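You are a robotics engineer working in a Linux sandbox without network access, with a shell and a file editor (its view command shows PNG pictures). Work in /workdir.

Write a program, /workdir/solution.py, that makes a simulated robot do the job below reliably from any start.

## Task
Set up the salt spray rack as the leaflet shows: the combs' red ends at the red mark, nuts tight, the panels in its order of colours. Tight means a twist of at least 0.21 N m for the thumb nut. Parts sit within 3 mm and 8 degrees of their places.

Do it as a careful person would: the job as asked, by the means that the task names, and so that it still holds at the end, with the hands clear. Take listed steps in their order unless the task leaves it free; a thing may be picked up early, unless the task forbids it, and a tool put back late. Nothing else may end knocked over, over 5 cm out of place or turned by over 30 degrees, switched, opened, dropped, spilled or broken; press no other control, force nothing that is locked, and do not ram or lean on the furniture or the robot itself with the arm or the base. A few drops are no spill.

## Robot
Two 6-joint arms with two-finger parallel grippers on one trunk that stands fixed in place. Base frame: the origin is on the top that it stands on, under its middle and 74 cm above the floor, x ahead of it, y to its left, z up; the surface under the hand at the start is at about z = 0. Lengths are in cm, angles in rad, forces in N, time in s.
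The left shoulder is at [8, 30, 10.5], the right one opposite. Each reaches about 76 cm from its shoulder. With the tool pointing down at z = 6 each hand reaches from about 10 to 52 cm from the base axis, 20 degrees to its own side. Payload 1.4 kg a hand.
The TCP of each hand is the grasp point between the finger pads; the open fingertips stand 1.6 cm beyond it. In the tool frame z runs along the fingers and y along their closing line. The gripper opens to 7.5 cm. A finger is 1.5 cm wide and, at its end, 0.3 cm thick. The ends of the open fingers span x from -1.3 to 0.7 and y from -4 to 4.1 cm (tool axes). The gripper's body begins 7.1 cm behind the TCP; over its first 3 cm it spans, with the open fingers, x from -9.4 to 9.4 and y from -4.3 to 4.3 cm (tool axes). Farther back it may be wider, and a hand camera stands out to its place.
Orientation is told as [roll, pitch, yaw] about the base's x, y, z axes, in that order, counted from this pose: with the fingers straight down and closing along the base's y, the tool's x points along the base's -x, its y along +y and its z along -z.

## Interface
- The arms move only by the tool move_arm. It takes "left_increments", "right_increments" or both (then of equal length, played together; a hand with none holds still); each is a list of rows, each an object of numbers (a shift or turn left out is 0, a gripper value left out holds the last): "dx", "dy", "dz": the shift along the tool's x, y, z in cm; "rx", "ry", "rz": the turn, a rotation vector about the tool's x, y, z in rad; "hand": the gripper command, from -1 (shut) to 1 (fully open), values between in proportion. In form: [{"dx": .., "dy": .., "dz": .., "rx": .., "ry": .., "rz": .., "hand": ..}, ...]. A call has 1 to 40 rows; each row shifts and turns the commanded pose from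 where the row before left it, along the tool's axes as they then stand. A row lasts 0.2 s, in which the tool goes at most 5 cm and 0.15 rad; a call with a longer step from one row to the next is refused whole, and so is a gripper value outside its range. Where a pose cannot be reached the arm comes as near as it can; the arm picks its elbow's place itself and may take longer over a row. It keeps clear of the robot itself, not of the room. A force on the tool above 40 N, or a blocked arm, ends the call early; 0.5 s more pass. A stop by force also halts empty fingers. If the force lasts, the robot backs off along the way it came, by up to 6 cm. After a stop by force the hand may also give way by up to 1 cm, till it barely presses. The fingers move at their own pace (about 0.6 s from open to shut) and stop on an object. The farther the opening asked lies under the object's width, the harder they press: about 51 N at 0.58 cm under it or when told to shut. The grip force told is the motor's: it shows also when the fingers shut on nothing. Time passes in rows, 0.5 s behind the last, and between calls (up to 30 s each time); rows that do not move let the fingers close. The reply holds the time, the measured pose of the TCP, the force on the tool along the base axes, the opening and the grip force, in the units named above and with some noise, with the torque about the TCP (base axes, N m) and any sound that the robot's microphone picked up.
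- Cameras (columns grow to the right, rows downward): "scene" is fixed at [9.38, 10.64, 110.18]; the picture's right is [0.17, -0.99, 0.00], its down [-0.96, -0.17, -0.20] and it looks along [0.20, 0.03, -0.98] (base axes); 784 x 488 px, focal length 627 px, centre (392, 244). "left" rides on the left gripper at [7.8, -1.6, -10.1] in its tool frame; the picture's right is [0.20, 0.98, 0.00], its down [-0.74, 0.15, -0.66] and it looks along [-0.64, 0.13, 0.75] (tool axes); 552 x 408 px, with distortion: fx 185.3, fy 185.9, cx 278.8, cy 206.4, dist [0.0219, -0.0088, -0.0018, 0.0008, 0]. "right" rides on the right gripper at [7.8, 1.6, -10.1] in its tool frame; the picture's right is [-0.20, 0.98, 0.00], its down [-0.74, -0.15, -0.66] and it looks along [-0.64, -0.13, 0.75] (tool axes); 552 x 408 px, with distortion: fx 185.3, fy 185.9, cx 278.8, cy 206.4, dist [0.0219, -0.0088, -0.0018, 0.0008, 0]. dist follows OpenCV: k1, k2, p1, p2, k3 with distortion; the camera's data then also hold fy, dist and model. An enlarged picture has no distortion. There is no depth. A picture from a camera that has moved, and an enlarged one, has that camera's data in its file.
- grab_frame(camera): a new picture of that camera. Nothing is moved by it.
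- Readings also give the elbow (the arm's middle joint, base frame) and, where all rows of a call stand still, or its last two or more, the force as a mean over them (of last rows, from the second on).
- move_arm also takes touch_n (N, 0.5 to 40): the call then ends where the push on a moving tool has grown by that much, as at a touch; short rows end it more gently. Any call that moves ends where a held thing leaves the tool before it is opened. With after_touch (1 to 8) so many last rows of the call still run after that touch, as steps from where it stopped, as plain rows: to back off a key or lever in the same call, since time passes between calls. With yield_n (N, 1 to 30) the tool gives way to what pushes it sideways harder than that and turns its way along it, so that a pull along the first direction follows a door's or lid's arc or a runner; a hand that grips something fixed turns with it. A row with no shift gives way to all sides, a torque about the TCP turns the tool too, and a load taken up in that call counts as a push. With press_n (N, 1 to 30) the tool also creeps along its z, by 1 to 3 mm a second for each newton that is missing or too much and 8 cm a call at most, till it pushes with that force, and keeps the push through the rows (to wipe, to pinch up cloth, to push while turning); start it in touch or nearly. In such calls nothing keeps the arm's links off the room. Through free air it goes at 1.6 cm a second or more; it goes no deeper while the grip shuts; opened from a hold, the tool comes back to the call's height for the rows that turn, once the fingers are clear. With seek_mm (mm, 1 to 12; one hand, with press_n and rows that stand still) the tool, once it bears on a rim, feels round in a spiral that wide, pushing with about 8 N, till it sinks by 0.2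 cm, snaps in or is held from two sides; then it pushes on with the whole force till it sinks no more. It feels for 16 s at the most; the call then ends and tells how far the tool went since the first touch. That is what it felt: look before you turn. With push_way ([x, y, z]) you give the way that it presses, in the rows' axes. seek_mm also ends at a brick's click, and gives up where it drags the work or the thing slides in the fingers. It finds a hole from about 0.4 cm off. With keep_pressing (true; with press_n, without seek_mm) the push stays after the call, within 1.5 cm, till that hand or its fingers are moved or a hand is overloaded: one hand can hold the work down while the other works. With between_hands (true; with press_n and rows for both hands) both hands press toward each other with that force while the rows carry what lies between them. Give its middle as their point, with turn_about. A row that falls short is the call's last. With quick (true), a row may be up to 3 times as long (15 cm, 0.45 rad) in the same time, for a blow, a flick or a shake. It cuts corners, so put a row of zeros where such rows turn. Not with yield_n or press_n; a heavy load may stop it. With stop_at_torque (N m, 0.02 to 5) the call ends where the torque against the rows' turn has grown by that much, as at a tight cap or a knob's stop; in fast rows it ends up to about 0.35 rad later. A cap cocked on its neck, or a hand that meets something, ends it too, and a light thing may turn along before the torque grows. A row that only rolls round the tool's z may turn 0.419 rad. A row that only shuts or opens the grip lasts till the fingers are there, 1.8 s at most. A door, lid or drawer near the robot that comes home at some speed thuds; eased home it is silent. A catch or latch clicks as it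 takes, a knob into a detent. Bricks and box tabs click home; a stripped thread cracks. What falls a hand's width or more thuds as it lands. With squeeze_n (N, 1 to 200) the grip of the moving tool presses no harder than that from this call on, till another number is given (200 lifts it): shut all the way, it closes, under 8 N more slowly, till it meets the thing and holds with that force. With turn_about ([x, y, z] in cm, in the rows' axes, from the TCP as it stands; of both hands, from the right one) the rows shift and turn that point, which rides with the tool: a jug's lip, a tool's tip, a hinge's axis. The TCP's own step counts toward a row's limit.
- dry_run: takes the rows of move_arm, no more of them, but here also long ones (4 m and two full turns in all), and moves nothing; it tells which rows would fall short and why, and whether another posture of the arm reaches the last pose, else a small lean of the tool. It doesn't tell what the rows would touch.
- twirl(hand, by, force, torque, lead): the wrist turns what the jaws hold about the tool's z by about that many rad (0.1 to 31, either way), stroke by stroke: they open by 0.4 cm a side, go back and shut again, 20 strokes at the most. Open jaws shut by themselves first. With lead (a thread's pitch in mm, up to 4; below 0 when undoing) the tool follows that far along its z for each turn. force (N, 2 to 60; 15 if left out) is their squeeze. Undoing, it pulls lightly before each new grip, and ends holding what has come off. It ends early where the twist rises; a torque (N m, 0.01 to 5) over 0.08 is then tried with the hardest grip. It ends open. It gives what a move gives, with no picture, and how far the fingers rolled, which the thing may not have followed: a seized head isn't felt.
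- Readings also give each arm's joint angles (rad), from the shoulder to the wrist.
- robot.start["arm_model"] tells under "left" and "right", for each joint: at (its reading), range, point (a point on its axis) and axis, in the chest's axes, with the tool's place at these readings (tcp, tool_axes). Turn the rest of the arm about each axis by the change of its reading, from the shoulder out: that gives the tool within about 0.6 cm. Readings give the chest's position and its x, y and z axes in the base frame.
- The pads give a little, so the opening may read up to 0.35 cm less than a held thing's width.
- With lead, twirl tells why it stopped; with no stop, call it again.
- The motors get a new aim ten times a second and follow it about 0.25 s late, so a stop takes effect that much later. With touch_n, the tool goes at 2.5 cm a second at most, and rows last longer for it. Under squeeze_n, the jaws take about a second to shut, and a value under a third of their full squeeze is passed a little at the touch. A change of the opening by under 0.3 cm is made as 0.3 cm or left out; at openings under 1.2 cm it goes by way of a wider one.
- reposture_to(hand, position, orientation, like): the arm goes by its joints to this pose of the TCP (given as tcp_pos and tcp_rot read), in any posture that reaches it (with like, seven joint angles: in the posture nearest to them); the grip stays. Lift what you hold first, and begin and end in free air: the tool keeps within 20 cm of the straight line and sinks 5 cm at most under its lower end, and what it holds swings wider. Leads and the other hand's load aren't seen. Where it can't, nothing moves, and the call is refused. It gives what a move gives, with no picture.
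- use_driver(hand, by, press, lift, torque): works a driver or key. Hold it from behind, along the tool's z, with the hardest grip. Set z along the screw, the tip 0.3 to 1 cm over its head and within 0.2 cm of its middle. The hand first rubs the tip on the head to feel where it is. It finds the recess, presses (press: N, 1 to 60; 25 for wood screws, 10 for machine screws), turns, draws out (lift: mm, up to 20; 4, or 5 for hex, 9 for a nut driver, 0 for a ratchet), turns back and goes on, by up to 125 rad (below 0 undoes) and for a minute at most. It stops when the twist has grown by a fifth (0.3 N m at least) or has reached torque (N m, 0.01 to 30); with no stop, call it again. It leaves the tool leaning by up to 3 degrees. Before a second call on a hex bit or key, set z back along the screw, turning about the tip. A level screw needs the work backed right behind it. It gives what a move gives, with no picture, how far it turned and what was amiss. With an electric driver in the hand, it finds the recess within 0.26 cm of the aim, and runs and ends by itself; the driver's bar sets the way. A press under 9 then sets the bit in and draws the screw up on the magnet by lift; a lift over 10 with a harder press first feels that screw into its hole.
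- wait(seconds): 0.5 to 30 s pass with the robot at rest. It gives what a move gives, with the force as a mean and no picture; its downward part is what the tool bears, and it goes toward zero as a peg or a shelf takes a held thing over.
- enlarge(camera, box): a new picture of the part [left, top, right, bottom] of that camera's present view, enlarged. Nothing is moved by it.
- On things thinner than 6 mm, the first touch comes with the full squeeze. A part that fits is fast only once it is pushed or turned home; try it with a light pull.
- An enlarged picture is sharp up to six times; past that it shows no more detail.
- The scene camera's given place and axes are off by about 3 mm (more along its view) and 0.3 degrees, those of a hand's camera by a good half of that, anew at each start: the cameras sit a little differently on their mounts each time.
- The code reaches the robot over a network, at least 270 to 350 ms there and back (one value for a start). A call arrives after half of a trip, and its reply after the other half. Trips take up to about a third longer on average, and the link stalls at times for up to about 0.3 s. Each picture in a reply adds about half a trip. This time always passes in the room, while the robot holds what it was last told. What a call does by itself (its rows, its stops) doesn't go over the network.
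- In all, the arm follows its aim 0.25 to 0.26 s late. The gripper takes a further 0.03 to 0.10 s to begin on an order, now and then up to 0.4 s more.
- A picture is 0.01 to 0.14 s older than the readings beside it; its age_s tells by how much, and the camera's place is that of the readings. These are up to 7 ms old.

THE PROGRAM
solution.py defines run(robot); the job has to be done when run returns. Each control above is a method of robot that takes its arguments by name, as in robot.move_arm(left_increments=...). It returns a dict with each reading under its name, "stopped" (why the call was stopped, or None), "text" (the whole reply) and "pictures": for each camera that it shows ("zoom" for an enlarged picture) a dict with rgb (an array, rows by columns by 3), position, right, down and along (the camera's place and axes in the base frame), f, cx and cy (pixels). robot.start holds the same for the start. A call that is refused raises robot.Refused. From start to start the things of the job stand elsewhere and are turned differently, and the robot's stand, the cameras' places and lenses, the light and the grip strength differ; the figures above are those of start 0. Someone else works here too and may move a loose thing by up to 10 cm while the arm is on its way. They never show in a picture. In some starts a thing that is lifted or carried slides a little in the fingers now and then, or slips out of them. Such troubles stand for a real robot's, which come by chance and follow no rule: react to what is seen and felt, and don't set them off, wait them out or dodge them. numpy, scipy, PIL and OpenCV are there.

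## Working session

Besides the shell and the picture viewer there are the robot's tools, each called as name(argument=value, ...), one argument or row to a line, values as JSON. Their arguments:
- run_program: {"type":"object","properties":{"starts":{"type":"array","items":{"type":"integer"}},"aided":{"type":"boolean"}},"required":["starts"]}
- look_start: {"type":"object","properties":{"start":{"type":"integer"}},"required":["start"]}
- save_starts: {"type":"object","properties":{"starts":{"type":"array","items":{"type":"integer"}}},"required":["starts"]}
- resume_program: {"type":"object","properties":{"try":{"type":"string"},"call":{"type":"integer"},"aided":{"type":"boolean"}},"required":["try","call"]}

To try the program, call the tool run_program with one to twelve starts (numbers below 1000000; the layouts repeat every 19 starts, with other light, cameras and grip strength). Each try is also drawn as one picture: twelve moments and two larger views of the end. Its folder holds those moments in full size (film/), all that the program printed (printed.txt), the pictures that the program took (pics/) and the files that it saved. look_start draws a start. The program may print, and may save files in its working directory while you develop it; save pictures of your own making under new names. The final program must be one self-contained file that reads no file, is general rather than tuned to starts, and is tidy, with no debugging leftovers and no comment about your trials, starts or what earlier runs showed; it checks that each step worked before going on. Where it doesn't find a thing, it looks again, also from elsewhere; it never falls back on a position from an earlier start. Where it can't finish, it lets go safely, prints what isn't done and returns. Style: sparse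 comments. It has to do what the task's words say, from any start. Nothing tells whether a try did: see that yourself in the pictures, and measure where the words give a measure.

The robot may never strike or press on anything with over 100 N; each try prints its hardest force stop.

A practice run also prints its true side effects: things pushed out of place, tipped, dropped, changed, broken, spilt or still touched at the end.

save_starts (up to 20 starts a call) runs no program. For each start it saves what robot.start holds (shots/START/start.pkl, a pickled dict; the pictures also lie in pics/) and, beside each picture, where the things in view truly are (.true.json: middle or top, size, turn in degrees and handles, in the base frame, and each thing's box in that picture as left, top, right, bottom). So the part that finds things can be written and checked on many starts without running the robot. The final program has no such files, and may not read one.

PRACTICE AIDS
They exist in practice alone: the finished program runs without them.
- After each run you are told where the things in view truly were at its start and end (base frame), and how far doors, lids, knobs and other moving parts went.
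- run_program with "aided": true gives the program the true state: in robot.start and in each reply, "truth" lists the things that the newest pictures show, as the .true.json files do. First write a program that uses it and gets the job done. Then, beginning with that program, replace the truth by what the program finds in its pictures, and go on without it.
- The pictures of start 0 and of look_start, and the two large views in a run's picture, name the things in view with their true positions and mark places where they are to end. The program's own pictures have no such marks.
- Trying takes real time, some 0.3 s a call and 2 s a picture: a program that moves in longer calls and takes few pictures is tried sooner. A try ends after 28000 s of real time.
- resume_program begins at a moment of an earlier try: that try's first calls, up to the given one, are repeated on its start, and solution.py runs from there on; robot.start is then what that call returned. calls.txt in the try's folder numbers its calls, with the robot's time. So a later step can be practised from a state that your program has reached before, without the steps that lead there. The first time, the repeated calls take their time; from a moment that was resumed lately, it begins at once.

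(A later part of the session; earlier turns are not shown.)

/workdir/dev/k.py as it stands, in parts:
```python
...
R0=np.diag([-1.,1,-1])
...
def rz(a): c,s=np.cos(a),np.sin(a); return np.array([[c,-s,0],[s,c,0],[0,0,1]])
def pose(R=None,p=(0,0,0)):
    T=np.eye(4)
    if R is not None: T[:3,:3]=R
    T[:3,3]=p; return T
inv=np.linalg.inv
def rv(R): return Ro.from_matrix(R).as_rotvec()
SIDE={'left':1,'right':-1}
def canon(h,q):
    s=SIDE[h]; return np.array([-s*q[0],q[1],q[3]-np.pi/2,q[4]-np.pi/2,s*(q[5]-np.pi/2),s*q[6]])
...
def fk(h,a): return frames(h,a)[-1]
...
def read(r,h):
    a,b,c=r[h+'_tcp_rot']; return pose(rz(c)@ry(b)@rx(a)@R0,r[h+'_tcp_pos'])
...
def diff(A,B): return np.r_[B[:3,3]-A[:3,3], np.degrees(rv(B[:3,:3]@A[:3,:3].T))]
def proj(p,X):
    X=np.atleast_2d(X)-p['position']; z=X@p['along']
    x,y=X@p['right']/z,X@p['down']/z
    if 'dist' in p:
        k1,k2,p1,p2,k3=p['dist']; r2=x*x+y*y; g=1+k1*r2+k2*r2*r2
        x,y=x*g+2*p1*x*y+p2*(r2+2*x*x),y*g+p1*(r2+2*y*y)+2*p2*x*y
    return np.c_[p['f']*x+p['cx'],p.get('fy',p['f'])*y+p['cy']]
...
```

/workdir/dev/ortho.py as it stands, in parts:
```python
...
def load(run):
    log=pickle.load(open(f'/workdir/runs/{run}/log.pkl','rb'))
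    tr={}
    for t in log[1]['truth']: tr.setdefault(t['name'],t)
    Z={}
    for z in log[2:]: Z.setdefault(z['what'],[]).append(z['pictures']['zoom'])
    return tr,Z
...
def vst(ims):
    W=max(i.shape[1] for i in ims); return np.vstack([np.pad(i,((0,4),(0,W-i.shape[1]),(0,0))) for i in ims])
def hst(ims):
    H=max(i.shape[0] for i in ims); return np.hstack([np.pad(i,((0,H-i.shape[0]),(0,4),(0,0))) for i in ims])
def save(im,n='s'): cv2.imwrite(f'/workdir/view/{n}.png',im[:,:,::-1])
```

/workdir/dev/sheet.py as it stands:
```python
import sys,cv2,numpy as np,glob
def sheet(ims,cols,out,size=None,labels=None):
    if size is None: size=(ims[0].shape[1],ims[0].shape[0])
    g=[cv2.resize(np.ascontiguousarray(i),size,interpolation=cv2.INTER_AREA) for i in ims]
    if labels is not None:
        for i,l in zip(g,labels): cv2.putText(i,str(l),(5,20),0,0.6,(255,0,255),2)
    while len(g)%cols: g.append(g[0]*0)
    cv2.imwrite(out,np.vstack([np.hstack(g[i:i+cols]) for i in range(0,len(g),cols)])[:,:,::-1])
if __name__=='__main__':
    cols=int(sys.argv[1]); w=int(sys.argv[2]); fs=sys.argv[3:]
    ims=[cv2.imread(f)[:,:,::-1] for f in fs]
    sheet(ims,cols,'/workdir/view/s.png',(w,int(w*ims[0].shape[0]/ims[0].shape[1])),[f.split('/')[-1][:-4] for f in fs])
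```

View /workdir/view/s.png

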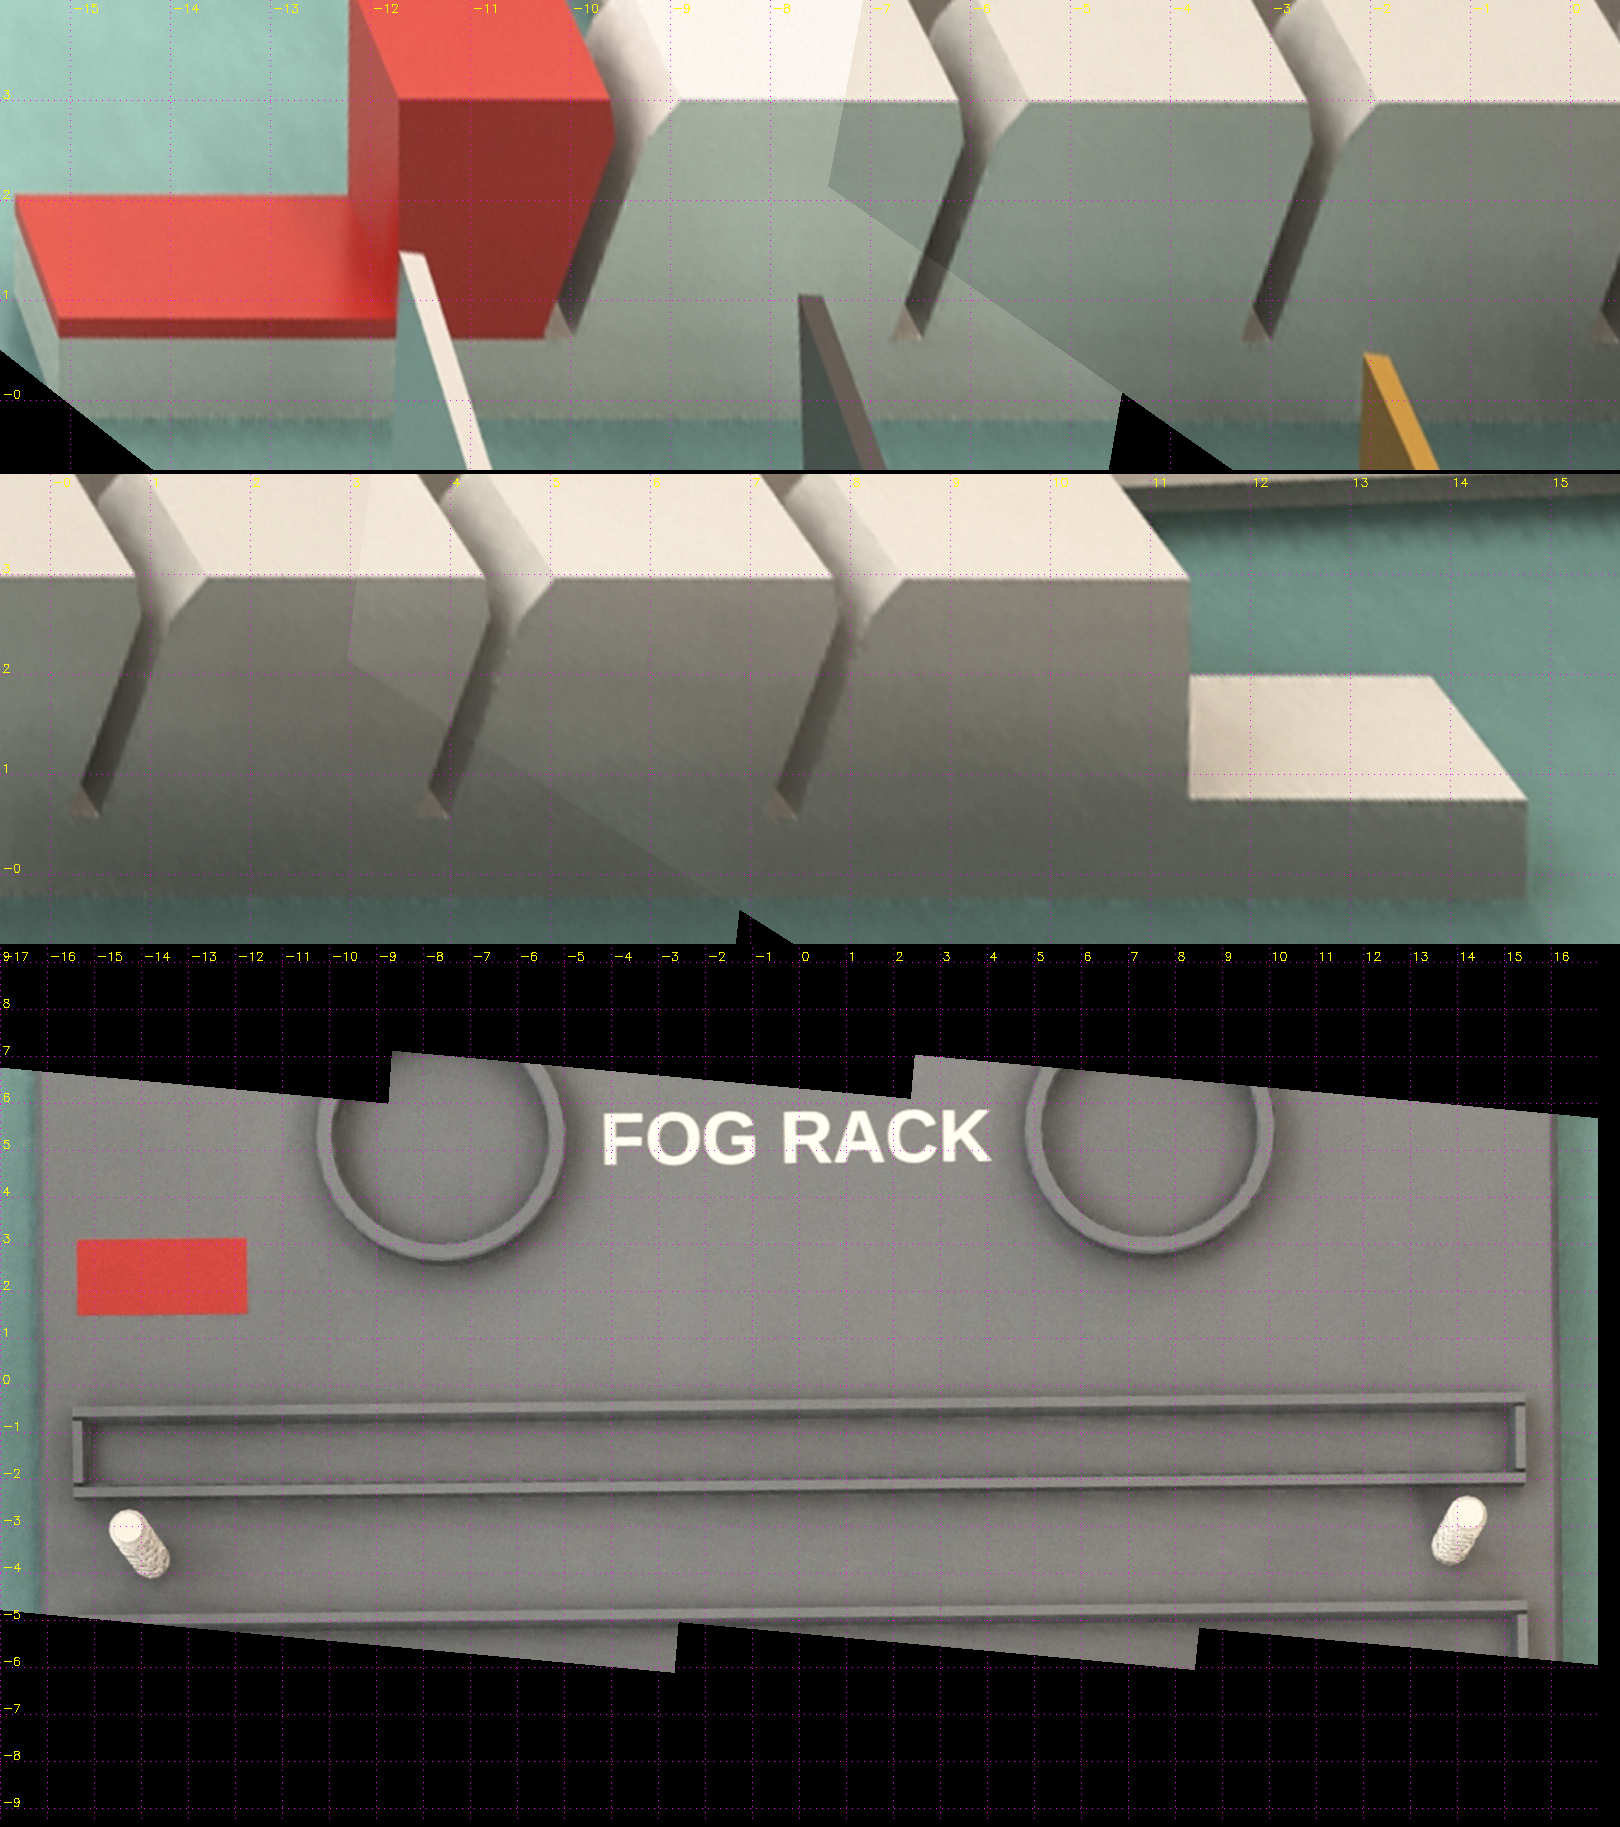

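```bash
cd /workdir/dev && cat >> k.py <<'EOF'
def campose(p):
    U,_,V=np.linalg.svd(np.c_[p['right'],p['down'],p['along']]); return pose(U@V,p['position'])
def ikf(h,T):
    R=T[:3,:3]@R0; w=T[:3,3]-R@np.array([-4.4,0,-16.63])-[6,30*SIDE[h],10.5]
    a1=np.arctan2(w[1],w[0]); M=rz(-a1)@R
    th,a5,a6=Ro.from_matrix(M).as_euler('YXZ')
    p=np.array([np.hypot(w[0],w[1])-2+7.4*np.sin(th),w[2]+7.4*np.cos(th)])
    L1,L2=26.4,np.hypot(24.5,6); d=np.hypot(*p)
    e=np.arccos((d*d-L1*L1-L2*L2)/(2*L1*L2)); a2=np.arctan2(p[0],p[1])-np.arctan2(L2*np.sin(e),L1+L2*np.cos(e)); a3=e-np.arctan2(24.5,6)
    return np.array([a1,a2,a3,th-a2-a3,a5,a6])
EOF
cat > a3.py <<'EOF'
from k import *
from sheet import sheet
for run in ('007_start10','007_start3'):
    log=pickle.load(open(f'../runs/{run}/log.pkl','rb'))
    print(list(log[3]['pic'])) if run.endswith('10') else 0
    for h in SIDE:
        HE=inv(read(log[0],h))@campose(log[0]['pictures'][h]); print(HE[:3,3],np.round(rv(HE[:3,:3]),4).tolist())
        L=[r for r in log[3:] if r['h']==h]
        e1=np.degrees([canon(h,r['r1'][h+'_joint angles'])-r['cmd'] for r in L]); s=np.sign([r['cmd']-r['prev'] for r in L])
        e2=np.degrees([ikf(h,campose(r['pic']['pictures'][h])@inv(HE))-r['cmd'] for r in L]); d=np.array(['dither' in r for r in L])
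        print(run,h,'lag',np.mean(e1*s,0),'mean',e1.mean(0),'\n  dither mean',e2[d].mean(0),'sd',e2[d].std(0),'\n  fk-read',np.array([diff(read(r['r1'],h),fk(h,canon(h,r['r1'][h+'_joint angles']))) for r in L]).std(0))
        if run.endswith('10') and h=='right':
            for r,e in zip(L,e2):
                if 'dither' in r: print(np.round(r['cmd'],2),np.round(e,2))
L=log[3:]
ims=[r['pic']['pictures'][r['h']]['rgb'] for r in L[::15]]+[r['zoom']['pictures']['zoom']['rgb'] for r in L[5:6]]
print([i.shape for i in ims])
sheet(ims,3,'../view/s.png')
EOF
python3 a3.py
```

```text
['stopped', 'taken', 'truth', 'pictures']
[  7.697  -1.609 -10.11 ] [-0.6008, -0.488, 1.3043]
007_start10 left lag [-0.371 -1.108 -1.    -0.858 -0.619 -0.741] mean [-0.044  0.222 -0.19   0.132  0.104  0.003] 
  dither mean [ 0.134  0.477 -0.26   0.251 -0.005 -0.188] sd [0.093 0.245 0.274 0.16  0.101 0.106] 
  fk-read [0.027 0.022 0.027 0.049 0.053 0.06 ]
[  7.706   1.62  -10.209] [-0.5154, -0.6326, 1.691]
007_start10 right lag [-0.338 -0.731 -0.902 -0.722 -0.781 -0.714] mean [-0.    -0.02  -0.01   0.062  0.015  0.045] 
  dither mean [ 0.011  0.031  0.163 -0.012 -0.08  -0.057] sd [0.249 0.264 0.172 0.119 0.171 0.294] 
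  fk-read [0.018 0.022 0.024 0.072 0.047 0.061]
[ 0.51 -0.06  0.   -0.18 -0.1  -0.63] [ 0.13  0.27  0.22 -0.05 -0.24 -0.13]
[ 0.73 -0.41  0.51 -0.5   0.23  0.17] [ 0.18  0.2  -0.01  0.11 -0.35 -0.15]
[ 0.96 -0.28  0.49 -0.68 -0.08  0.83] [-0.09  0.29  0.05  0.    0.04  0.08]
[ 0.88 -0.35  0.52 -0.73 -0.38 -1.72] [ 0.16  0.51 -0.07  0.1  -0.08 -0.05]
[ 0.73 -0.06  0.29 -0.71 -0.18 -2.02] [-0.02  0.42 -0.15  0.26  0.17 -0.02]
[ 1.2  -1.02  0.72 -0.08 -0.46  0.7 ] [-0.64 -0.37  0.1  -0.12  0.18  0.98]
[ 0.48  0.01  0.42 -0.52  0.02 -1.5 ] [ 0.06 -0.04  0.03 -0.   -0.04 -0.2 ]
[ 0.61 -0.26  0.22 -0.2  -0.1   0.38] [-0.32 -0.25  0.49 -0.32  0.2   0.08]
[ 0.85  0.25 -0.24 -0.25  0.03  1.75] [-0.22  0.06  0.1   0.    0.02  0.1 ]
[ 0.43 -0.14  0.35 -0.62  0.07  0.66] [-0.23  0.18  0.16 -0.12  0.06  0.03]
[ 0.71  0.18  0.12 -0.44 -0.05 -0.94] [ 0.11 -0.07  0.39  0.01 -0.08 -0.13]
[ 1.09 -0.46  0.45 -0.56 -0.19 -1.57] [ 0.15  0.17  0.23 -0.01 -0.33 -0.26]
[ 0.69  0.17 -0.1  -0.11 -0.01  0.05] [-0.02 -0.21  0.3  -0.13 -0.13 -0.09]
[ 0.42 -0.19  0.3  -0.33 -0.11  0.02] [-0.    0.22  0.13 -0.04 -0.04 -0.1 ]
[ 0.37 -0.06  0.2  -0.52  0.18 -0.53] [ 0.19 -0.07  0.24 -0.04 -0.2  -0.12]
[ 0.21 -0.51  0.43 -0.44  0.38 -1.02] [ 0.57 -0.27 -0.01  0.05 -0.37 -0.52]
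[ 0.29 -0.13  0.14 -0.23 -0.07 -0.21] [ 0.08 -0.04  0.27  0.1  -0.08 -0.19]
[ 0.57  0.36 -0.22 -0.14  0.   -1.11] [ 0.1  -0.45  0.46 -0.01 -0.15 -0.36]
[  7.725  -1.663 -10.134] [-0.6019, -0.4877, 1.3043]
007_start3 left lag [-0.406 -0.584 -0.813 -0.762 -0.802 -1.04 ] mean [ 0.134 -0.007  0.079  0.041 -0.024 -0.355] 
  dither mean [ 0.161  0.374  0.021  0.084 -0.026 -0.266] sd [0.236 0.186 0.188 0.122 0.162 0.264] 
  fk-read [0.021 0.019 0.027 0.065 0.059 0.055]
[  7.706   1.6   -10.189] [-0.517, -0.6302, 1.6911]
007_start3 right lag [-0.325 -0.911 -1.084 -0.749 -0.884 -0.748] mean [-0.023 -0.004  0.179  0.097 -0.004  0.041] 
  dither mean [-0.062  0.067  0.109  0.054 -0.057  0.003] sd [0.104 0.211 0.173 0.179 0.116 0.117] 
  fk-read [0.026 0.021 0.026 0.058 0.056 0.051]
[(408, 552, 3), (408, 552, 3), (408, 552, 3), (408, 552, 3), (408, 552, 3), (411, 552, 3)]
```

View /workdir/view/s.png

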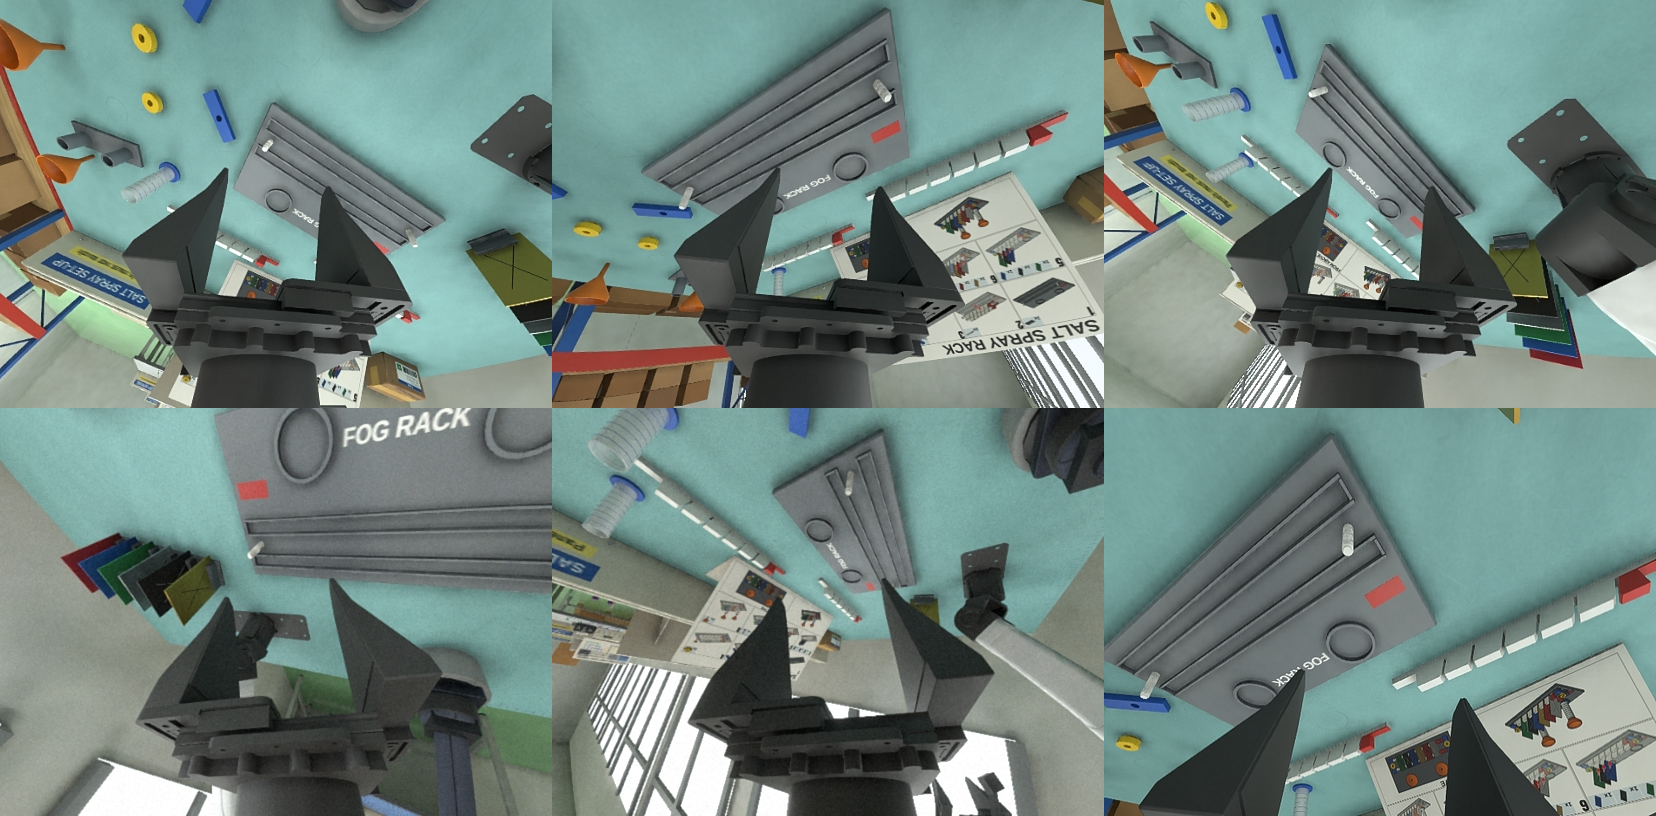

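```bash
cd /workdir/dev && cat > v0.py <<'EOF'
from k import *
from scipy.spatial import ConvexHull
from scipy.ndimage import gaussian_filter1d

def apply(T,X): return X@T[:3,:3].T+T[:3,3]
def twist(d): return pose(Ro.from_rotvec(d[3:]).as_matrix(),d[:3])
def ring(r,z,c=(0,0),n=32):
    t=np.arange(n)*2*np.pi/n; return np.c_[c[0]+r*np.cos(t),c[1]+r*np.sin(t),np.full(n,z)]
def box(x0,x1,y0,y1,z0,z1): return np.array([(x,y,z) for x in (x0,x1) for y in (y0,y1) for z in (z0,z1)],float)
def lathe(prof,c=(0,0)): return np.vstack([ring(r,z,c) for r,z in prof])
UP=np.array([0,0,1.])
class Shape:
    def __init__(s): s.solids=[]; s.e=[]
    def solid(s,V,tag=0,crease=0.9,zmin=-9):
        H=ConvexHull(V); s.solids.append(np.unique(np.round(H.equations,5),axis=0))
        if tag is None: return s
        for f,nb in enumerate(H.neighbors):
            for k,g in enumerate(nb):
                n1,n2=H.equations[f,:3],H.equations[g,:3]
                a,b=V[np.delete(H.simplices[f],k)]
                if g>f and n1@n2<0.9999 and max(a[2],b[2])>zmin: s.e.append(np.r_[a,b,n1,n2,n1@n2<crease,tag])
        return s
    def line(s,P,tag=0,n=UP,closed=True):
        P=np.array(P,float)
        for a,b in zip(P if closed else P[:-1],np.roll(P,-1,0)): s.e.append(np.r_[a,b,n,n,1,tag])
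        return s
    def done(s): s.E=np.array(s.e); return s
def rect(x0,x1,y0,y1,z): return [(x0,y0,z),(x1,y0,z),(x1,y1,z),(x0,y1,z)]
G=dict(h=1.2,ch=0.2,gh=0.4,gi=0.67,go=0.87,gl=15.1,g1=-1.4,g2=-5.8,rx=7.5,ry=5.4,ri=2.3,ro=2.65,rh=0.5,sx=13.75,sy=-3.6,sr=0.38,st=4.9,mx0=-15.3,mx1=-11.7,my0=1.6,my1=3.2,X=16.2,Y=8.5)
def base_shape(g=G):
    g=type('g',(),g); s=Shape(); h=g.h; c=g.ch
    s.solid(np.vstack([box(-g.X,g.X,-g.Y,g.Y,c,h-c),box(c-g.X,g.X-c,c-g.Y,g.Y-c,0,h)]),1,crease=-1)
    s.line(rect(g.mx0,g.mx1,g.my0,g.my1,h),2)
    w=g.go-g.gi
    for y in (g.g1,g.g2):
        s.line(rect(-g.gl,g.gl,y-g.gi,y+g.gi,h+g.gh),3).line(rect(-g.gl-w,g.gl+w,y-g.go,y+g.go,h+g.gh),3)
    for k in (-1,1):
        for r in (g.ri,g.ro): s.line(ring(r,h+g.rh,(k*g.rx,g.ry)),4)
        s.solid(lathe([(g.sr,h),(g.sr,g.st-0.12),(g.sr-0.1,g.st)],(k*g.sx,g.sy)),5,crease=-1)
    return s.done()
def hidden(X,eye,solids):
    D=eye-X; out=np.zeros(len(X),bool); L=np.linalg.norm(D,axis=1)
    for S in solids:
        a=X@S[:,:3].T+S[:,3]+0.02; b=D@S[:,:3].T
        t=-a/np.where(np.abs(b)<1e-9,1e-9,b)
        lo=np.where(b<0,t,0).max(1); hi=np.where(b>=0,t,1).min(1)
        out|=np.maximum(lo,0)<np.minimum(hi,1)
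    return out
def pix(p,Xc):
    z=np.maximum(Xc[:,2],0.5); x,y=Xc[:,0]/z,Xc[:,1]/z
    if 'dist' in p:
        k1,k2,p1,p2,k3=p['dist']; r2=np.minimum(x*x+y*y,5); g=1+k1*r2+k2*r2*r2
        x,y=x*g+2*p1*x*y+p2*(r2+2*x*x),y*g+p1*(r2+2*y*y)+2*p2*x*y
    return np.c_[p['f']*x+p['cx'],p.get('fy',p['f'])*y+p['cy']]
def samples(s,M,p,step=4,mask=None):
    eye=inv(M)[:3,3]; E=s.E; a,b=E[:,:3],E[:,3:6]
    f1=np.sum((eye-a)*E[:,6:9],1)>0; f2=np.sum((eye-a)*E[:,9:12],1)>0
    keep=np.where(E[:,12]>0,f1|f2,f1!=f2); E=E[keep]; a,b=a[keep],b[keep]
    d=np.maximum(np.linalg.norm((a+b)/2-eye,axis=1),5)
    n=np.clip(np.linalg.norm(np.cross(b-a,(a+b)/2-eye),axis=1)/d/d*p['f']/step,0,300)
    cum=np.r_[0,np.cumsum(n)]; u=np.arange(0.5,cum[-1]); i=np.searchsorted(cum,u)-1; t=((u-cum[i])/n[i])[:,None]
    X=a[i]+(b-a)[i]*t; D=(b-a)[i]; D/=np.linalg.norm(D,axis=1)[:,None]
    Xc=apply(M,X); U=pix(p,Xc); H,W=p['rgb'].shape[:2]
    ok=(Xc[:,2]>2)&(U>4).all(1)&(U<[W-4,H-4]).all(1)
    if mask is not None: ok[ok]=~mask[U[ok,1].astype(int),U[ok,0].astype(int)]
    ok[ok]=~hidden(X[ok],eye,s.solids)
    X,D,U=X[ok],D[ok],U[ok]
    T=pix(p,apply(M,X+0.01*D))-U; N=np.c_[-T[:,1],T[:,0]]/np.maximum(np.linalg.norm(T,axis=1),1e-9)[:,None]
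    return X,U,N,E[i][ok,13],i[ok]
def feat(p):
    if 'F' not in p:
        L=np.log(cv2.GaussianBlur(p['rgb'].astype(np.float32),(0,0),0.6)+20)
        p['F']=np.dstack([L.mean(2),1.3*(L[...,0]-L[...,1]),1.0*(L[...,2]-L[...,1])]).astype(np.float32)
    return p['F']
def response(p,U,N,S):
    s=np.arange(-S-1,S+1.01,0.5); F=feat(p); acc=0
    for k in (-1.2,0,1.2):
        Q=(U[:,None]+s[None,:,None]*N[:,None]+k*np.c_[N[:,1],-N[:,0]][:,None]-0.5).astype(np.float32)
        acc=acc+cv2.remap(F,Q[...,0],Q[...,1],cv2.INTER_LINEAR,borderMode=cv2.BORDER_REPLICATE)/3
    return np.linalg.norm(acc[:,3:-1]-acc[:,1:-3],axis=2)
def jac(p,M,X,N,U):
    return np.stack([np.sum((pix(p,apply(M@twist(np.eye(6)[k]*e),X))-U)*N,1)/e for k,e in enumerate([.01]*3+[.001]*3)],1)
def peaks(g,S,c,win):
    s=np.arange(g.shape[1])*0.5-S; pk=np.zeros_like(g,bool); pk[:,1:-1]=(g[:,1:-1]>=g[:,:-2])&(g[:,1:-1]>g[:,2:])
    sc=pk*(g/(g+0.05))*np.exp(-0.5*((s-c[:,None])/win)**2); j=np.clip(sc.argmax(1),1,len(s)-2); r=np.arange(len(g))
    a,b,d=g[r,j-1],g[r,j],g[r,j+1]
    off=s[j]+0.25*np.clip((a-d)/np.minimum(a-2*b+d,-1e-6),-1,1)
    return off,np.where(sc[r,j]>0.02,(b/(b+0.04))**2,0)
rng=np.random.default_rng(0)
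def fit(s,M,p,C,mask=None,search=True):
    """M: object in camera; C: prior covariance of a twist in the object's frame."""
    M0=M; tot=np.zeros(6)
    if search:
        X,U,N,tag,_=samples(s,M,p,5,mask); J=jac(p,M,X,N,U)
        sd=np.sqrt(np.einsum('ij,jk,ik->i',J,C,J)); S=int(np.clip(3*np.percentile(sd,90),4,70))
        g=response(p,U,N,S); g=g/(g+0.08); g-=gaussian_filter1d(g,16,axis=1); w=np.where((tag==3)|(tag==4),0.35,1)
        Lc=np.linalg.cholesky(C); Z=rng.normal(size=(3000,6)); JL=J@Lc; r=np.arange(len(X)); spread=1.0
        for it in range(9):
            gb=gaussian_filter1d(g,max(1.0,2*np.median(sd)*0.35*spread),axis=1)*w[:,None]; gb/=gb.std()+1e-9
            sc=gb[r,np.clip(np.rint(2*(Z@JL.T+S)).astype(int),0,g.shape[1]-1)].mean(1)-0.01*(Z*Z).sum(1)
            top=Z[np.argsort(-sc)[:40]]; spread*=0.62
            Z=np.vstack([top,np.repeat(top,30,0)+rng.normal(size=(1200,6))*spread*0.5])
        tot=Lc@top[0]; M=M@twist(tot)
    for win in (2.5,1.5,1.0):
        X,U,N,tag,ids=samples(s,M,p,3,mask); J=jac(p,M,X,N,U); S=6; g=response(p,U,N,S); d=np.zeros(6)
        for it in range(4):
            off,w=peaks(g,S,J@d,win); res=off-J@d; w=w/(1+(res/(0.5*win))**2)
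            A=(J*w[:,None]).T@J/4; d=np.linalg.solve(A+inv(C),(J*w[:,None]).T@off/4-inv(C)@tot)
        M=M@twist(d); tot=tot+d
    res=off-J@d
    return M,dict(X=X,U=U,N=N,tag=tag,res=res,w=w,J=J,A=A,off=off,q=np.mean((np.abs(res)<1)&(w>0.1)))
def draw(p,s,M,mask=None,k=2,col=(255,0,255),im=None):
    if im is None: im=cv2.resize(p['rgb'],None,fx=k,fy=k,interpolation=cv2.INTER_CUBIC)
    X,U,*_=samples(s,M,p,3,mask)
    for u in U: im[int(u[1]*k),int(u[0]*k)]=col; im[int(u[1]*k),int(u[0]*k)-1]=col
    return im
def about(c,sp,sr):
    """Covariance of a twist: shifts sp and turns sr about the point c."""
    B=np.eye(6); B[:3,3:]=np.array([[0,-c[2],c[1]],[c[2],0,-c[0]],[-c[1],c[0],0]])
    return B@np.diag(np.r_[np.ones(3)*sp,np.ones(3)*sr]**2)@B.T
def truepose(t): return pose(rz(np.radians(t['yaw'])),[*t['centre'][:2],0])
EOF
cat > g1.py <<'EOF'
from v0 import *
from ortho import load,vst,hst,save
from scipy.optimize import least_squares
views=[]
for run in ('005_start4','005_start5','005_start8'):
    tr,Z=load(run); T=truepose(tr['rack base'])
    P=Z['rack base']; P=P[1:] if run.endswith('8') else P
    views.append([P,inv(campose(P[0]))@T])
g=dict(G); keys=[k for k in g if k not in('X','st')]
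for rnd in range(5):
    s=base_shape(g); data=[]
    for v in views:
        P,M=v
        if rnd==0: M,_=fit(s,M,P[-1],about(np.zeros(3),np.array([.4,.4,.01]),np.array([.002,.002,.01]))); 
        if rnd==0:
            Ms=[fit(s,M,p,about(np.zeros(3),np.array([.2,.2,.01]),np.array([.002,.002,.01])))[0] for p in P]; M=Ms[len(P)//2]
        v[1]=M
    rowsJ=[];rowsr=[];rowsw=[]
    for vi,(P,M) in enumerate(views):
        for p in P:
            X,U,N,tag,ids=samples(s,M,p,3); J=jac(p,M,X,N,U); off,w=peaks(response(p,U,N,12),12,np.zeros(len(X)),[5,3,2,1.5,1.5][rnd])
            w=w/(1+(off/[4,2,1.5,1,1][rnd])**2)
            # geometry derivative: move each sample with its nearest model edge
            E=s.E; a,b=E[:,:3],E[:,3:6]; t=np.clip(np.einsum('nij,ij->ni',X[:,None]-a,b-a)/((b-a)**2).sum(1),0,1)
            dist=np.linalg.norm(a+t[...,None]*(b-a)-X[:,None],axis=2); e=dist.argmin(1); t=t[np.arange(len(X)),e][:,None]
            JG=[]
            for k in keys:
                g2=dict(g); g2[k]+=1e-3; E2=base_shape(g2).E
                V1=np.vstack([a,b]); V2=np.vstack([E2[:,:3],E2[:,3:6]])
                from scipy.spatial import cKDTree
                tr_=cKDTree(V2); da=V2[tr_.query(a[e])[1]]-a[e]; db=V2[tr_.query(b[e])[1]]-b[e]
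                JG.append(np.sum((pix(p,apply(M,X+da*(1-t)+db*t))-U)*N,1)/1e-3)
            JJ=np.zeros((len(X),18)); JJ[:,6*vi:6*vi+6]=J
            rowsJ.append(np.c_[JJ,np.array(JG).T]); rowsr.append(off); rowsw.append(w)
    J=np.vstack(rowsJ); r=np.concatenate(rowsr); w=np.concatenate(rowsw)
    d=np.linalg.solve((J*w[:,None]).T@J+np.diag(np.r_[[10,10,10,1e4,1e4,1e3]*3,np.full(len(keys),100)]),(J*w[:,None]).T@r)
    for vi,v in enumerate(views): v[1]=v[1]@twist(d[6*vi:6*vi+6])
    for k,x in zip(keys,d[18:]): g[k]+=x
    print(np.sqrt(np.average(r**2,weights=w)))
print({k:round(float(v),3) for k,v in g.items()})
s=base_shape(g)
save(vst([hst([draw(views[1][0][0],s,views[1][1],k=1),draw(views[2][0][1],s,views[2][1],k=1)])]))
pickle.dump([v[1] for v in views],open('views.pkl','wb'))
EOF
time python3 g1.py
```

```text
2.0488863420506394
1.0153841868508673
0.7226960353911217
0.5325853988760323
0.513225170264379
{'h': 0.946, 'ch': -0.025, 'gh': 0.476, 'gi': 0.637, 'go': 0.843, 'gl': 15.035, 'g1': -1.368, 'g2': -5.724, 'rx': 7.431, 'ry': 5.267, 'ri': 2.286, 'ro': 2.607, 'rh': 0.59, 'sx': 13.64, 'sy': -3.527, 'sr': 0.359, 'st': 4.9, 'mx0': -15.31, 'mx1': -11.695, 'my0': 1.711, 'my1': 3.31, 'X': 16.2, 'Y': 8.402}
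real	0m19.699s
user	0m21.169s
sys	0m0.539s
```

View /workdir/view/s.png

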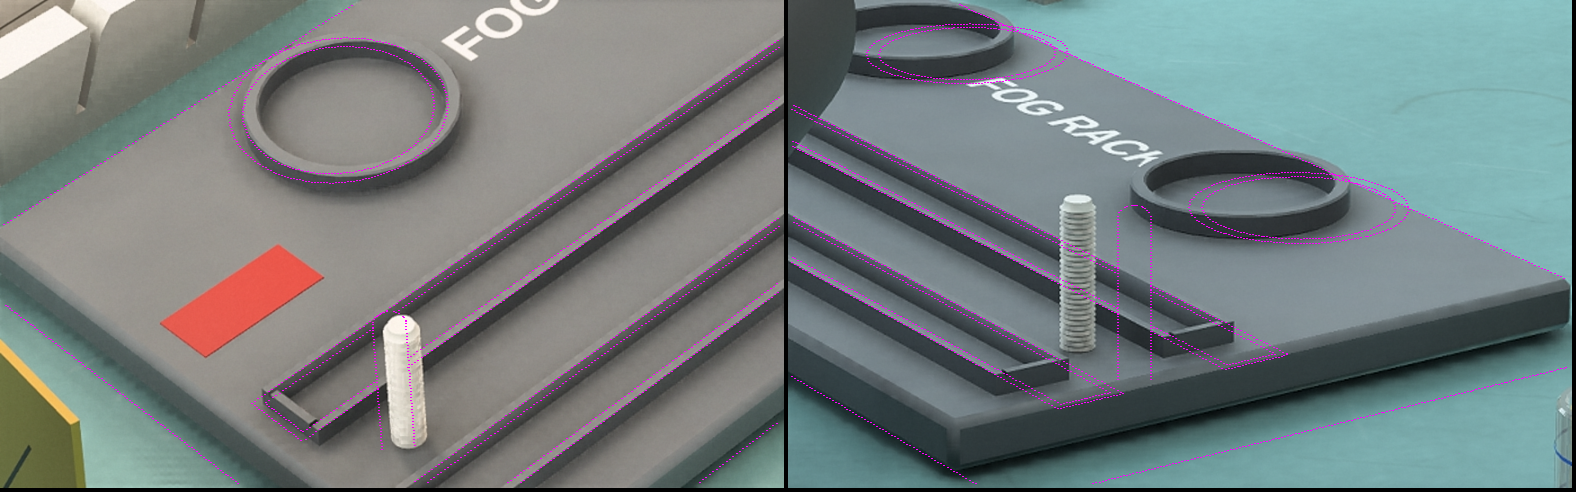

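```bash
cd /workdir/dev && cat > c1.py <<'EOF'
from v0 import *
import json
def chroma(c):
    L=np.log(np.asarray(c,float)+10); return np.stack([L[...,0]-L[...,1],L[...,2]-L[...,1],L[...,1]],-1)
for i in range(19):
    s=pickle.load(open(f'../shots/{i}/start.pkl','rb'))
    out=f'{i:2d} '
    for c in ('scene','left','right'):
        im=s['pictures'][c]['rgb']; F=chroma(cv2.GaussianBlur(im,(0,0),1)).reshape(-1,3)
        m=(F[:,0]<-0.12)&(F[:,1]-F[:,0]>0.12)&(F[:,1]<0.2)&(F[:,1]>-0.2)&(F[:,2]>4.2)
        t=np.median(F[m],0); out+=f'{c[0]}:{t[0]:.2f},{t[1]:.2f},{np.exp(t[2]):.0f} '
    p=s['pictures']['scene']; F=chroma(cv2.medianBlur(p['rgb'],3))
    done=set()
    for t in json.load(open(f'../shots/{i}/pics/000_scene.true.json'))['things']:
        n=t['name']
        pts={'rack base':[(x,y,1.2) for x in (-14,-3,3,13) for y in (0.5,7.5)],'clamp bar':[(0,y,1) for y in (-2,-1.5,1.5,2)],'thumb nut':ring(0.8,1.6,n=8),'fog funnel':ring(2,7.3,n=8),'slotted comb':[(x,0,3.2) for x in (-7.3,-3.8,0,3.2,6.7,10)]}.get(n)
        if pts is None or n in done or 'box' not in t: continue
        done.add(n)
        U=proj(p,apply(truepose(t),np.array(pts))).astype(int); U=np.clip(U,0,[783,487]); v=np.median(F[U[:,1],U[:,0]],0)
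        out+=f'|{n.split()[1][:3]} {v[0]:.2f},{v[1]:.2f},{np.exp(v[2]):.0f}'
    print(out)
EOF
python3 c1.py
```

```text
 0 s:-0.28,0.04,189 l:-0.27,0.03,207 r:-0.27,0.03,223 |bas -0.06,0.08,140|com -0.02,0.01,258|bar -0.46,0.58,116|fun 0.49,-0.63,82|nut 0.01,-0.49,157
 1 s:-0.27,0.00,176 l:-0.30,0.02,188 r:-0.26,-0.00,204 |bas -0.04,0.03,131|com -0.05,0.00,181|bar -0.05,0.02,213|fun 0.72,-0.99,71|nut 0.10,-0.92,161
 2 s:-0.27,-0.02,198 l:-0.27,-0.02,187 r:-0.27,-0.01,207 |bas -0.03,0.02,153|com -0.03,-0.01,262|bar -0.30,0.45,130|fun 0.76,-1.16,66|nut 0.13,-0.88,227
 3 s:-0.23,-0.07,166 l:-0.30,-0.03,182 r:-0.27,-0.03,184 |bas 0.01,-0.04,126|com 0.03,-0.07,228|bar -0.39,0.44,103|fun 0.75,-1.01,58|nut 0.13,-0.76,161
 4 s:-0.22,-0.07,171 l:-0.26,-0.02,191 r:-0.23,-0.05,173 |bas 0.02,-0.04,126|com 0.04,-0.07,241|bar -0.41,0.54,82|fun 0.83,-1.21,55|nut 0.21,-0.95,194
 5 s:-0.21,-0.06,188 l:-0.24,-0.04,169 r:-0.22,-0.06,196 |bas 0.01,-0.03,130|com 0.04,-0.06,243|bar -0.07,0.16,61|fun 0.71,-0.99,73|nut 0.17,-0.86,181
 6 s:-0.26,0.02,175 l:-0.26,-0.01,184 r:-0.25,-0.01,209 |bas -0.03,0.05,131|com -0.00,0.00,261|bar -0.36,0.54,112|fun 0.78,-1.14,57|nut 0.17,-0.95,196
 7 s:-0.25,-0.03,187 l:-0.23,-0.04,214 r:-0.23,-0.03,191 |bas -0.02,0.00,142|com -0.03,0.00,253|bar -0.29,0.42,127|fun 0.79,-1.14,60|nut 0.10,-0.83,214
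 8 s:-0.33,0.00,129 l:-0.29,-0.01,186 r:-0.28,-0.01,203 |bas -0.10,0.04,101|com -0.06,-0.01,145|bar -0.30,0.49,81|fun 0.47,-0.67,55|nut 0.05,-0.50,137
 9 s:-0.28,0.02,233 l:-0.23,-0.02,213 r:-0.26,0.02,218 |bas -0.07,0.06,151|com -0.09,0.00,196|bar -0.02,0.00,264|fun 0.59,-0.69,97|nut 0.09,-1.06,226
10 s:-0.23,-0.02,186 l:-0.22,-0.03,184 r:-0.26,-0.00,226 |bas -0.01,0.02,141|com 0.00,-0.03,152|bar -0.33,0.45,123|fun 0.41,-0.57,71|nut 0.11,-0.62,161
11 s:-0.26,-0.05,177 l:-0.28,-0.02,203 r:-0.26,-0.02,184 |bas -0.03,-0.01,136|com 0.01,-0.06,256|bar -0.40,0.48,115|fun 0.75,-1.13,62|nut 0.14,-0.81,210
12 s:-0.27,-0.02,206 l:-0.26,-0.02,187 r:-0.23,-0.03,194 |bas -0.06,0.01,148|com -0.02,-0.01,264|bar -0.45,0.52,121|fun 0.62,-0.69,91|nut 0.02,-0.32,225
13 s:-0.25,-0.02,175 l:-0.25,-0.02,183 r:-0.25,-0.02,198 |bas -0.01,0.01,140|com 0.02,-0.03,251|bar -0.26,0.44,124|fun 0.79,-1.18,56|nut 0.19,-0.95,183
14 s:-0.28,0.00,174 l:-0.31,-0.01,183 r:-0.25,-0.03,191 |bas -0.06,0.03,127|com -0.08,-0.01,222|bar -0.44,0.56,74|fun 0.71,-1.10,61|nut 0.11,-0.70,203
15 s:-0.31,0.02,167 l:-0.26,-0.01,178 r:-0.34,0.04,175 |bas -0.08,0.07,126|com -0.03,0.00,237|bar -0.38,0.46,97|fun 0.63,-0.73,70|nut -0.04,-0.28,184
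16 s:-0.26,0.01,205 l:-0.26,0.01,206 r:-0.23,0.00,171 |bas -0.03,0.04,155|com -0.07,0.00,248|bar -0.23,0.29,168|fun 0.73,-1.12,65|nut 0.11,-0.78,203
17 s:-0.29,0.02,215 l:-0.23,-0.03,192 r:-0.26,-0.01,200 |bas -0.07,0.05,181|com -0.01,0.00,265|bar -0.40,0.49,125|fun 0.69,-0.99,72|nut 0.06,-0.81,247
18 s:-0.29,0.00,175 l:-0.29,-0.02,168 r:-0.28,-0.02,172 |bas -0.06,0.03,135|com -0.01,-0.01,263|bar -0.42,0.54,106|fun 0.74,-1.15,58|nut 0.13,-0.86,191
```

```bash
cd /workdir/dev && python3 - <<'EOF'
s=open('v0.py').read()
a=s.index('class Shape'); b=s.index('def rect')
s=s[:a]+'''class Shape:
    def __init__(s): s.solids=[]; s.e=[]
    def solid(s,V,tag=0,crease=0.9,zmin=-9):
        H=ConvexHull(V); s.solids.append(np.unique(np.round(H.equations,5),axis=0))
        if tag is None: return s
        for f,nb in enumerate(H.neighbors):
            for k,g in enumerate(nb):
                n1,n2=H.equations[f,:3],H.equations[g,:3]
                a,b=V[np.delete(H.simplices[f],k)]
                if g>f and n1@n2<0.9999 and max(a[2],b[2])>zmin: s.e.append(np.r_[a,b,n1,n2,n1@n2<crease,tag,V.mean(0)])
        return s
    def line(s,P,tag=0,n=UP,closed=True):
        P=np.array(P,float)
        for a,b in zip(P if closed else P[:-1],np.roll(P,-1,0)): s.e.append(np.r_[a,b,n,0,0,0,1,tag,P.mean(0)])
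        return s
    def done(s): s.E=np.array(s.e); return s
'''+s[b:]
s=s.replace("h+g.gh),3)","h+g.gh),0)").replace("g.ry)),4)","g.ry)),0)").replace("(k*g.sx,g.sy)),5,","(k*g.sx,g.sy)),3,")
s=s.replace("E=E[keep]; a,b","E=E[keep]; E[(f1&f2)[keep],13]=0; a,b")
s=s.replace("    return X,U,N,E[i][ok,13],i[ok]","    E=E[i][ok]; N*=np.where(np.sum((pix(p,apply(M,X+0.01*(E[:,14:17]-X)))-U)*N,1)<0,-1,1)[:,None]\n    return X,U,N,E[:,13].astype(int),i[ok]")
a=s.index('rng=np.random'); b=s.index('    for win in (2.5')
s=s[:a]+'''rng=np.random.default_rng(0)
def ramp(x,a,b): return np.clip((x-a)/(b-a),0,1)
def classes(p):
    if 'C' not in p:
        L=np.log(cv2.GaussianBlur(p['rgb'].astype(np.float32),(0,0),0.8)+10); u,v,l=L[...,0]-L[...,1],L[...,2]-L[...,1],L[...,1]
        m=(u<-0.14)&(v-u>0.12)&(np.abs(v)<0.15)&(l>4.2)
        t=[np.median(x[m]) for x in (u,v,l)] if m.mean()>0.03 else [-0.26,-0.01,5.3]
        u=u-t[0]-0.26; v=v-t[1]-0.01; l=l-t[2]
        table=ramp(u,-0.09,-0.19)*ramp(np.abs(v),0.25,0.12)*ramp(l,-1.6,-1.1)
        neutral=ramp(np.hypot(u+0.03,v),0.2,0.12)
        p['C']=np.stack([0*u,1-table,ramp(u,0.2,0.55)*ramp(v+0.6*u,-0.1,0.1),neutral*ramp(l,-0.25,0.0)]).astype(np.float32)
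    return p['C']
def coarse(s,M,p,C,mask=None):
    X,U,N,tag,_=samples(s,M,p,4,mask); k=tag>0
    if k.sum()<10: return np.zeros(6)
    X,U,N,tag=X[k],U[k],N[k],tag[k]; H,W=p['rgb'].shape[:2]
    w=1/np.sqrt(np.bincount(tag)[tag]); w/=w.sum()
    Lc=np.linalg.cholesky(C); J=np.stack([(pix(p,apply(M@twist(Lc[:,k]*0.01),X))-U)*100 for k in range(6)],2)
    sd=np.median(np.sqrt((J**2).sum((1,2))/2)); Z=rng.normal(size=(1500,6))*1.2; spread=1.0
    while True:
        b=max(1.2,0.45*sd*spread); maps=np.stack([cv2.GaussianBlur(c,(0,0),b) if i in tag else c for i,c in enumerate(classes(p))])
        Q=U+np.einsum('nij,zj->zni',J,Z,optimize=True); sc=0
        for sg in (1,-1):
            I=np.clip((Q+sg*b*N).astype(int),0,[W-1,H-1]); sc=sc+sg*maps[tag,I[...,1],I[...,0]]@w
        sc=sc-0.002*(Z*Z).sum(1); top=Z[np.argsort(-sc)[:20]]
        if sd*spread<0.8: return Lc@top[0]
        spread*=0.7; Z=np.vstack([top,np.repeat(top,25,0)+rng.normal(size=(500,6))*spread*0.6])
def fit(s,M,p,C,mask=None,search=True):
    tot=np.zeros(6)
    if search:
        tot=coarse(s,M,p,C,mask); M=M@twist(tot)
'''+s[b:]
s=s.replace("G=dict(h=1.2,ch=0.2,gh=0.4,gi=0.67,go=0.87,gl=15.1,g1=-1.4,g2=-5.8,rx=7.5,ry=5.4,ri=2.3,ro=2.65,rh=0.5,sx=13.75,sy=-3.6,sr=0.38,st=4.9,mx0=-15.3,mx1=-11.7,my0=1.6,my1=3.2","G=dict(h=1.2,ch=0.15,gh=0.5,gi=0.65,go=0.85,gl=15.1,g1=-1.4,g2=-5.8,rx=7.5,ry=5.3,ri=2.3,ro=2.62,rh=0.6,sx=13.75,sy=-3.6,sr=0.39,st=4.9,mx0=-15.3,mx1=-11.7,my0=1.7,my1=3.3")
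open('v0.py','w').write(s)
s=open('g1.py').read()
a=s.index("        if rnd==0: M,_"); b=s.index("        v[1]=M")
s=s[:a]+'''        if rnd==0:
            p=P[0] if len(P)==3 else P[1]
            M,_=fit(s,M,p,about(np.zeros(3),np.array([.7,.7,.1]),np.array([.002,.002,.01])))
            for p in P: M,_=fit(s,M,p,about(np.array([0,0,0]) ,np.array([.1,.1,.05]),np.array([.002,.002,.005])))
'''+s[b:]
open('g1.py','w').write(s)
EOF
time python3 g1.py
```

```text
1.9277046953568424
1.0689847370095402
0.7050867542220303
0.5306517699044953
0.5155736712360874
{'h': 1.297, 'ch': 0.208, 'gh': 0.518, 'gi': 0.647, 'go': 0.85, 'gl': 15.149, 'g1': -1.477, 'g2': -5.876, 'rx': 7.497, 'ry': 5.207, 'ri': 2.292, 'ro': 2.631, 'rh': 0.527, 'sx': 13.779, 'sy': -3.596, 'sr': 0.402, 'st': 4.9, 'mx0': -15.292, 'mx1': -11.691, 'my0': 1.632, 'my1': 3.234, 'X': 16.2, 'Y': 8.52}
real	0m22.724s
user	0m23.009s
sys	0m0.590s
```

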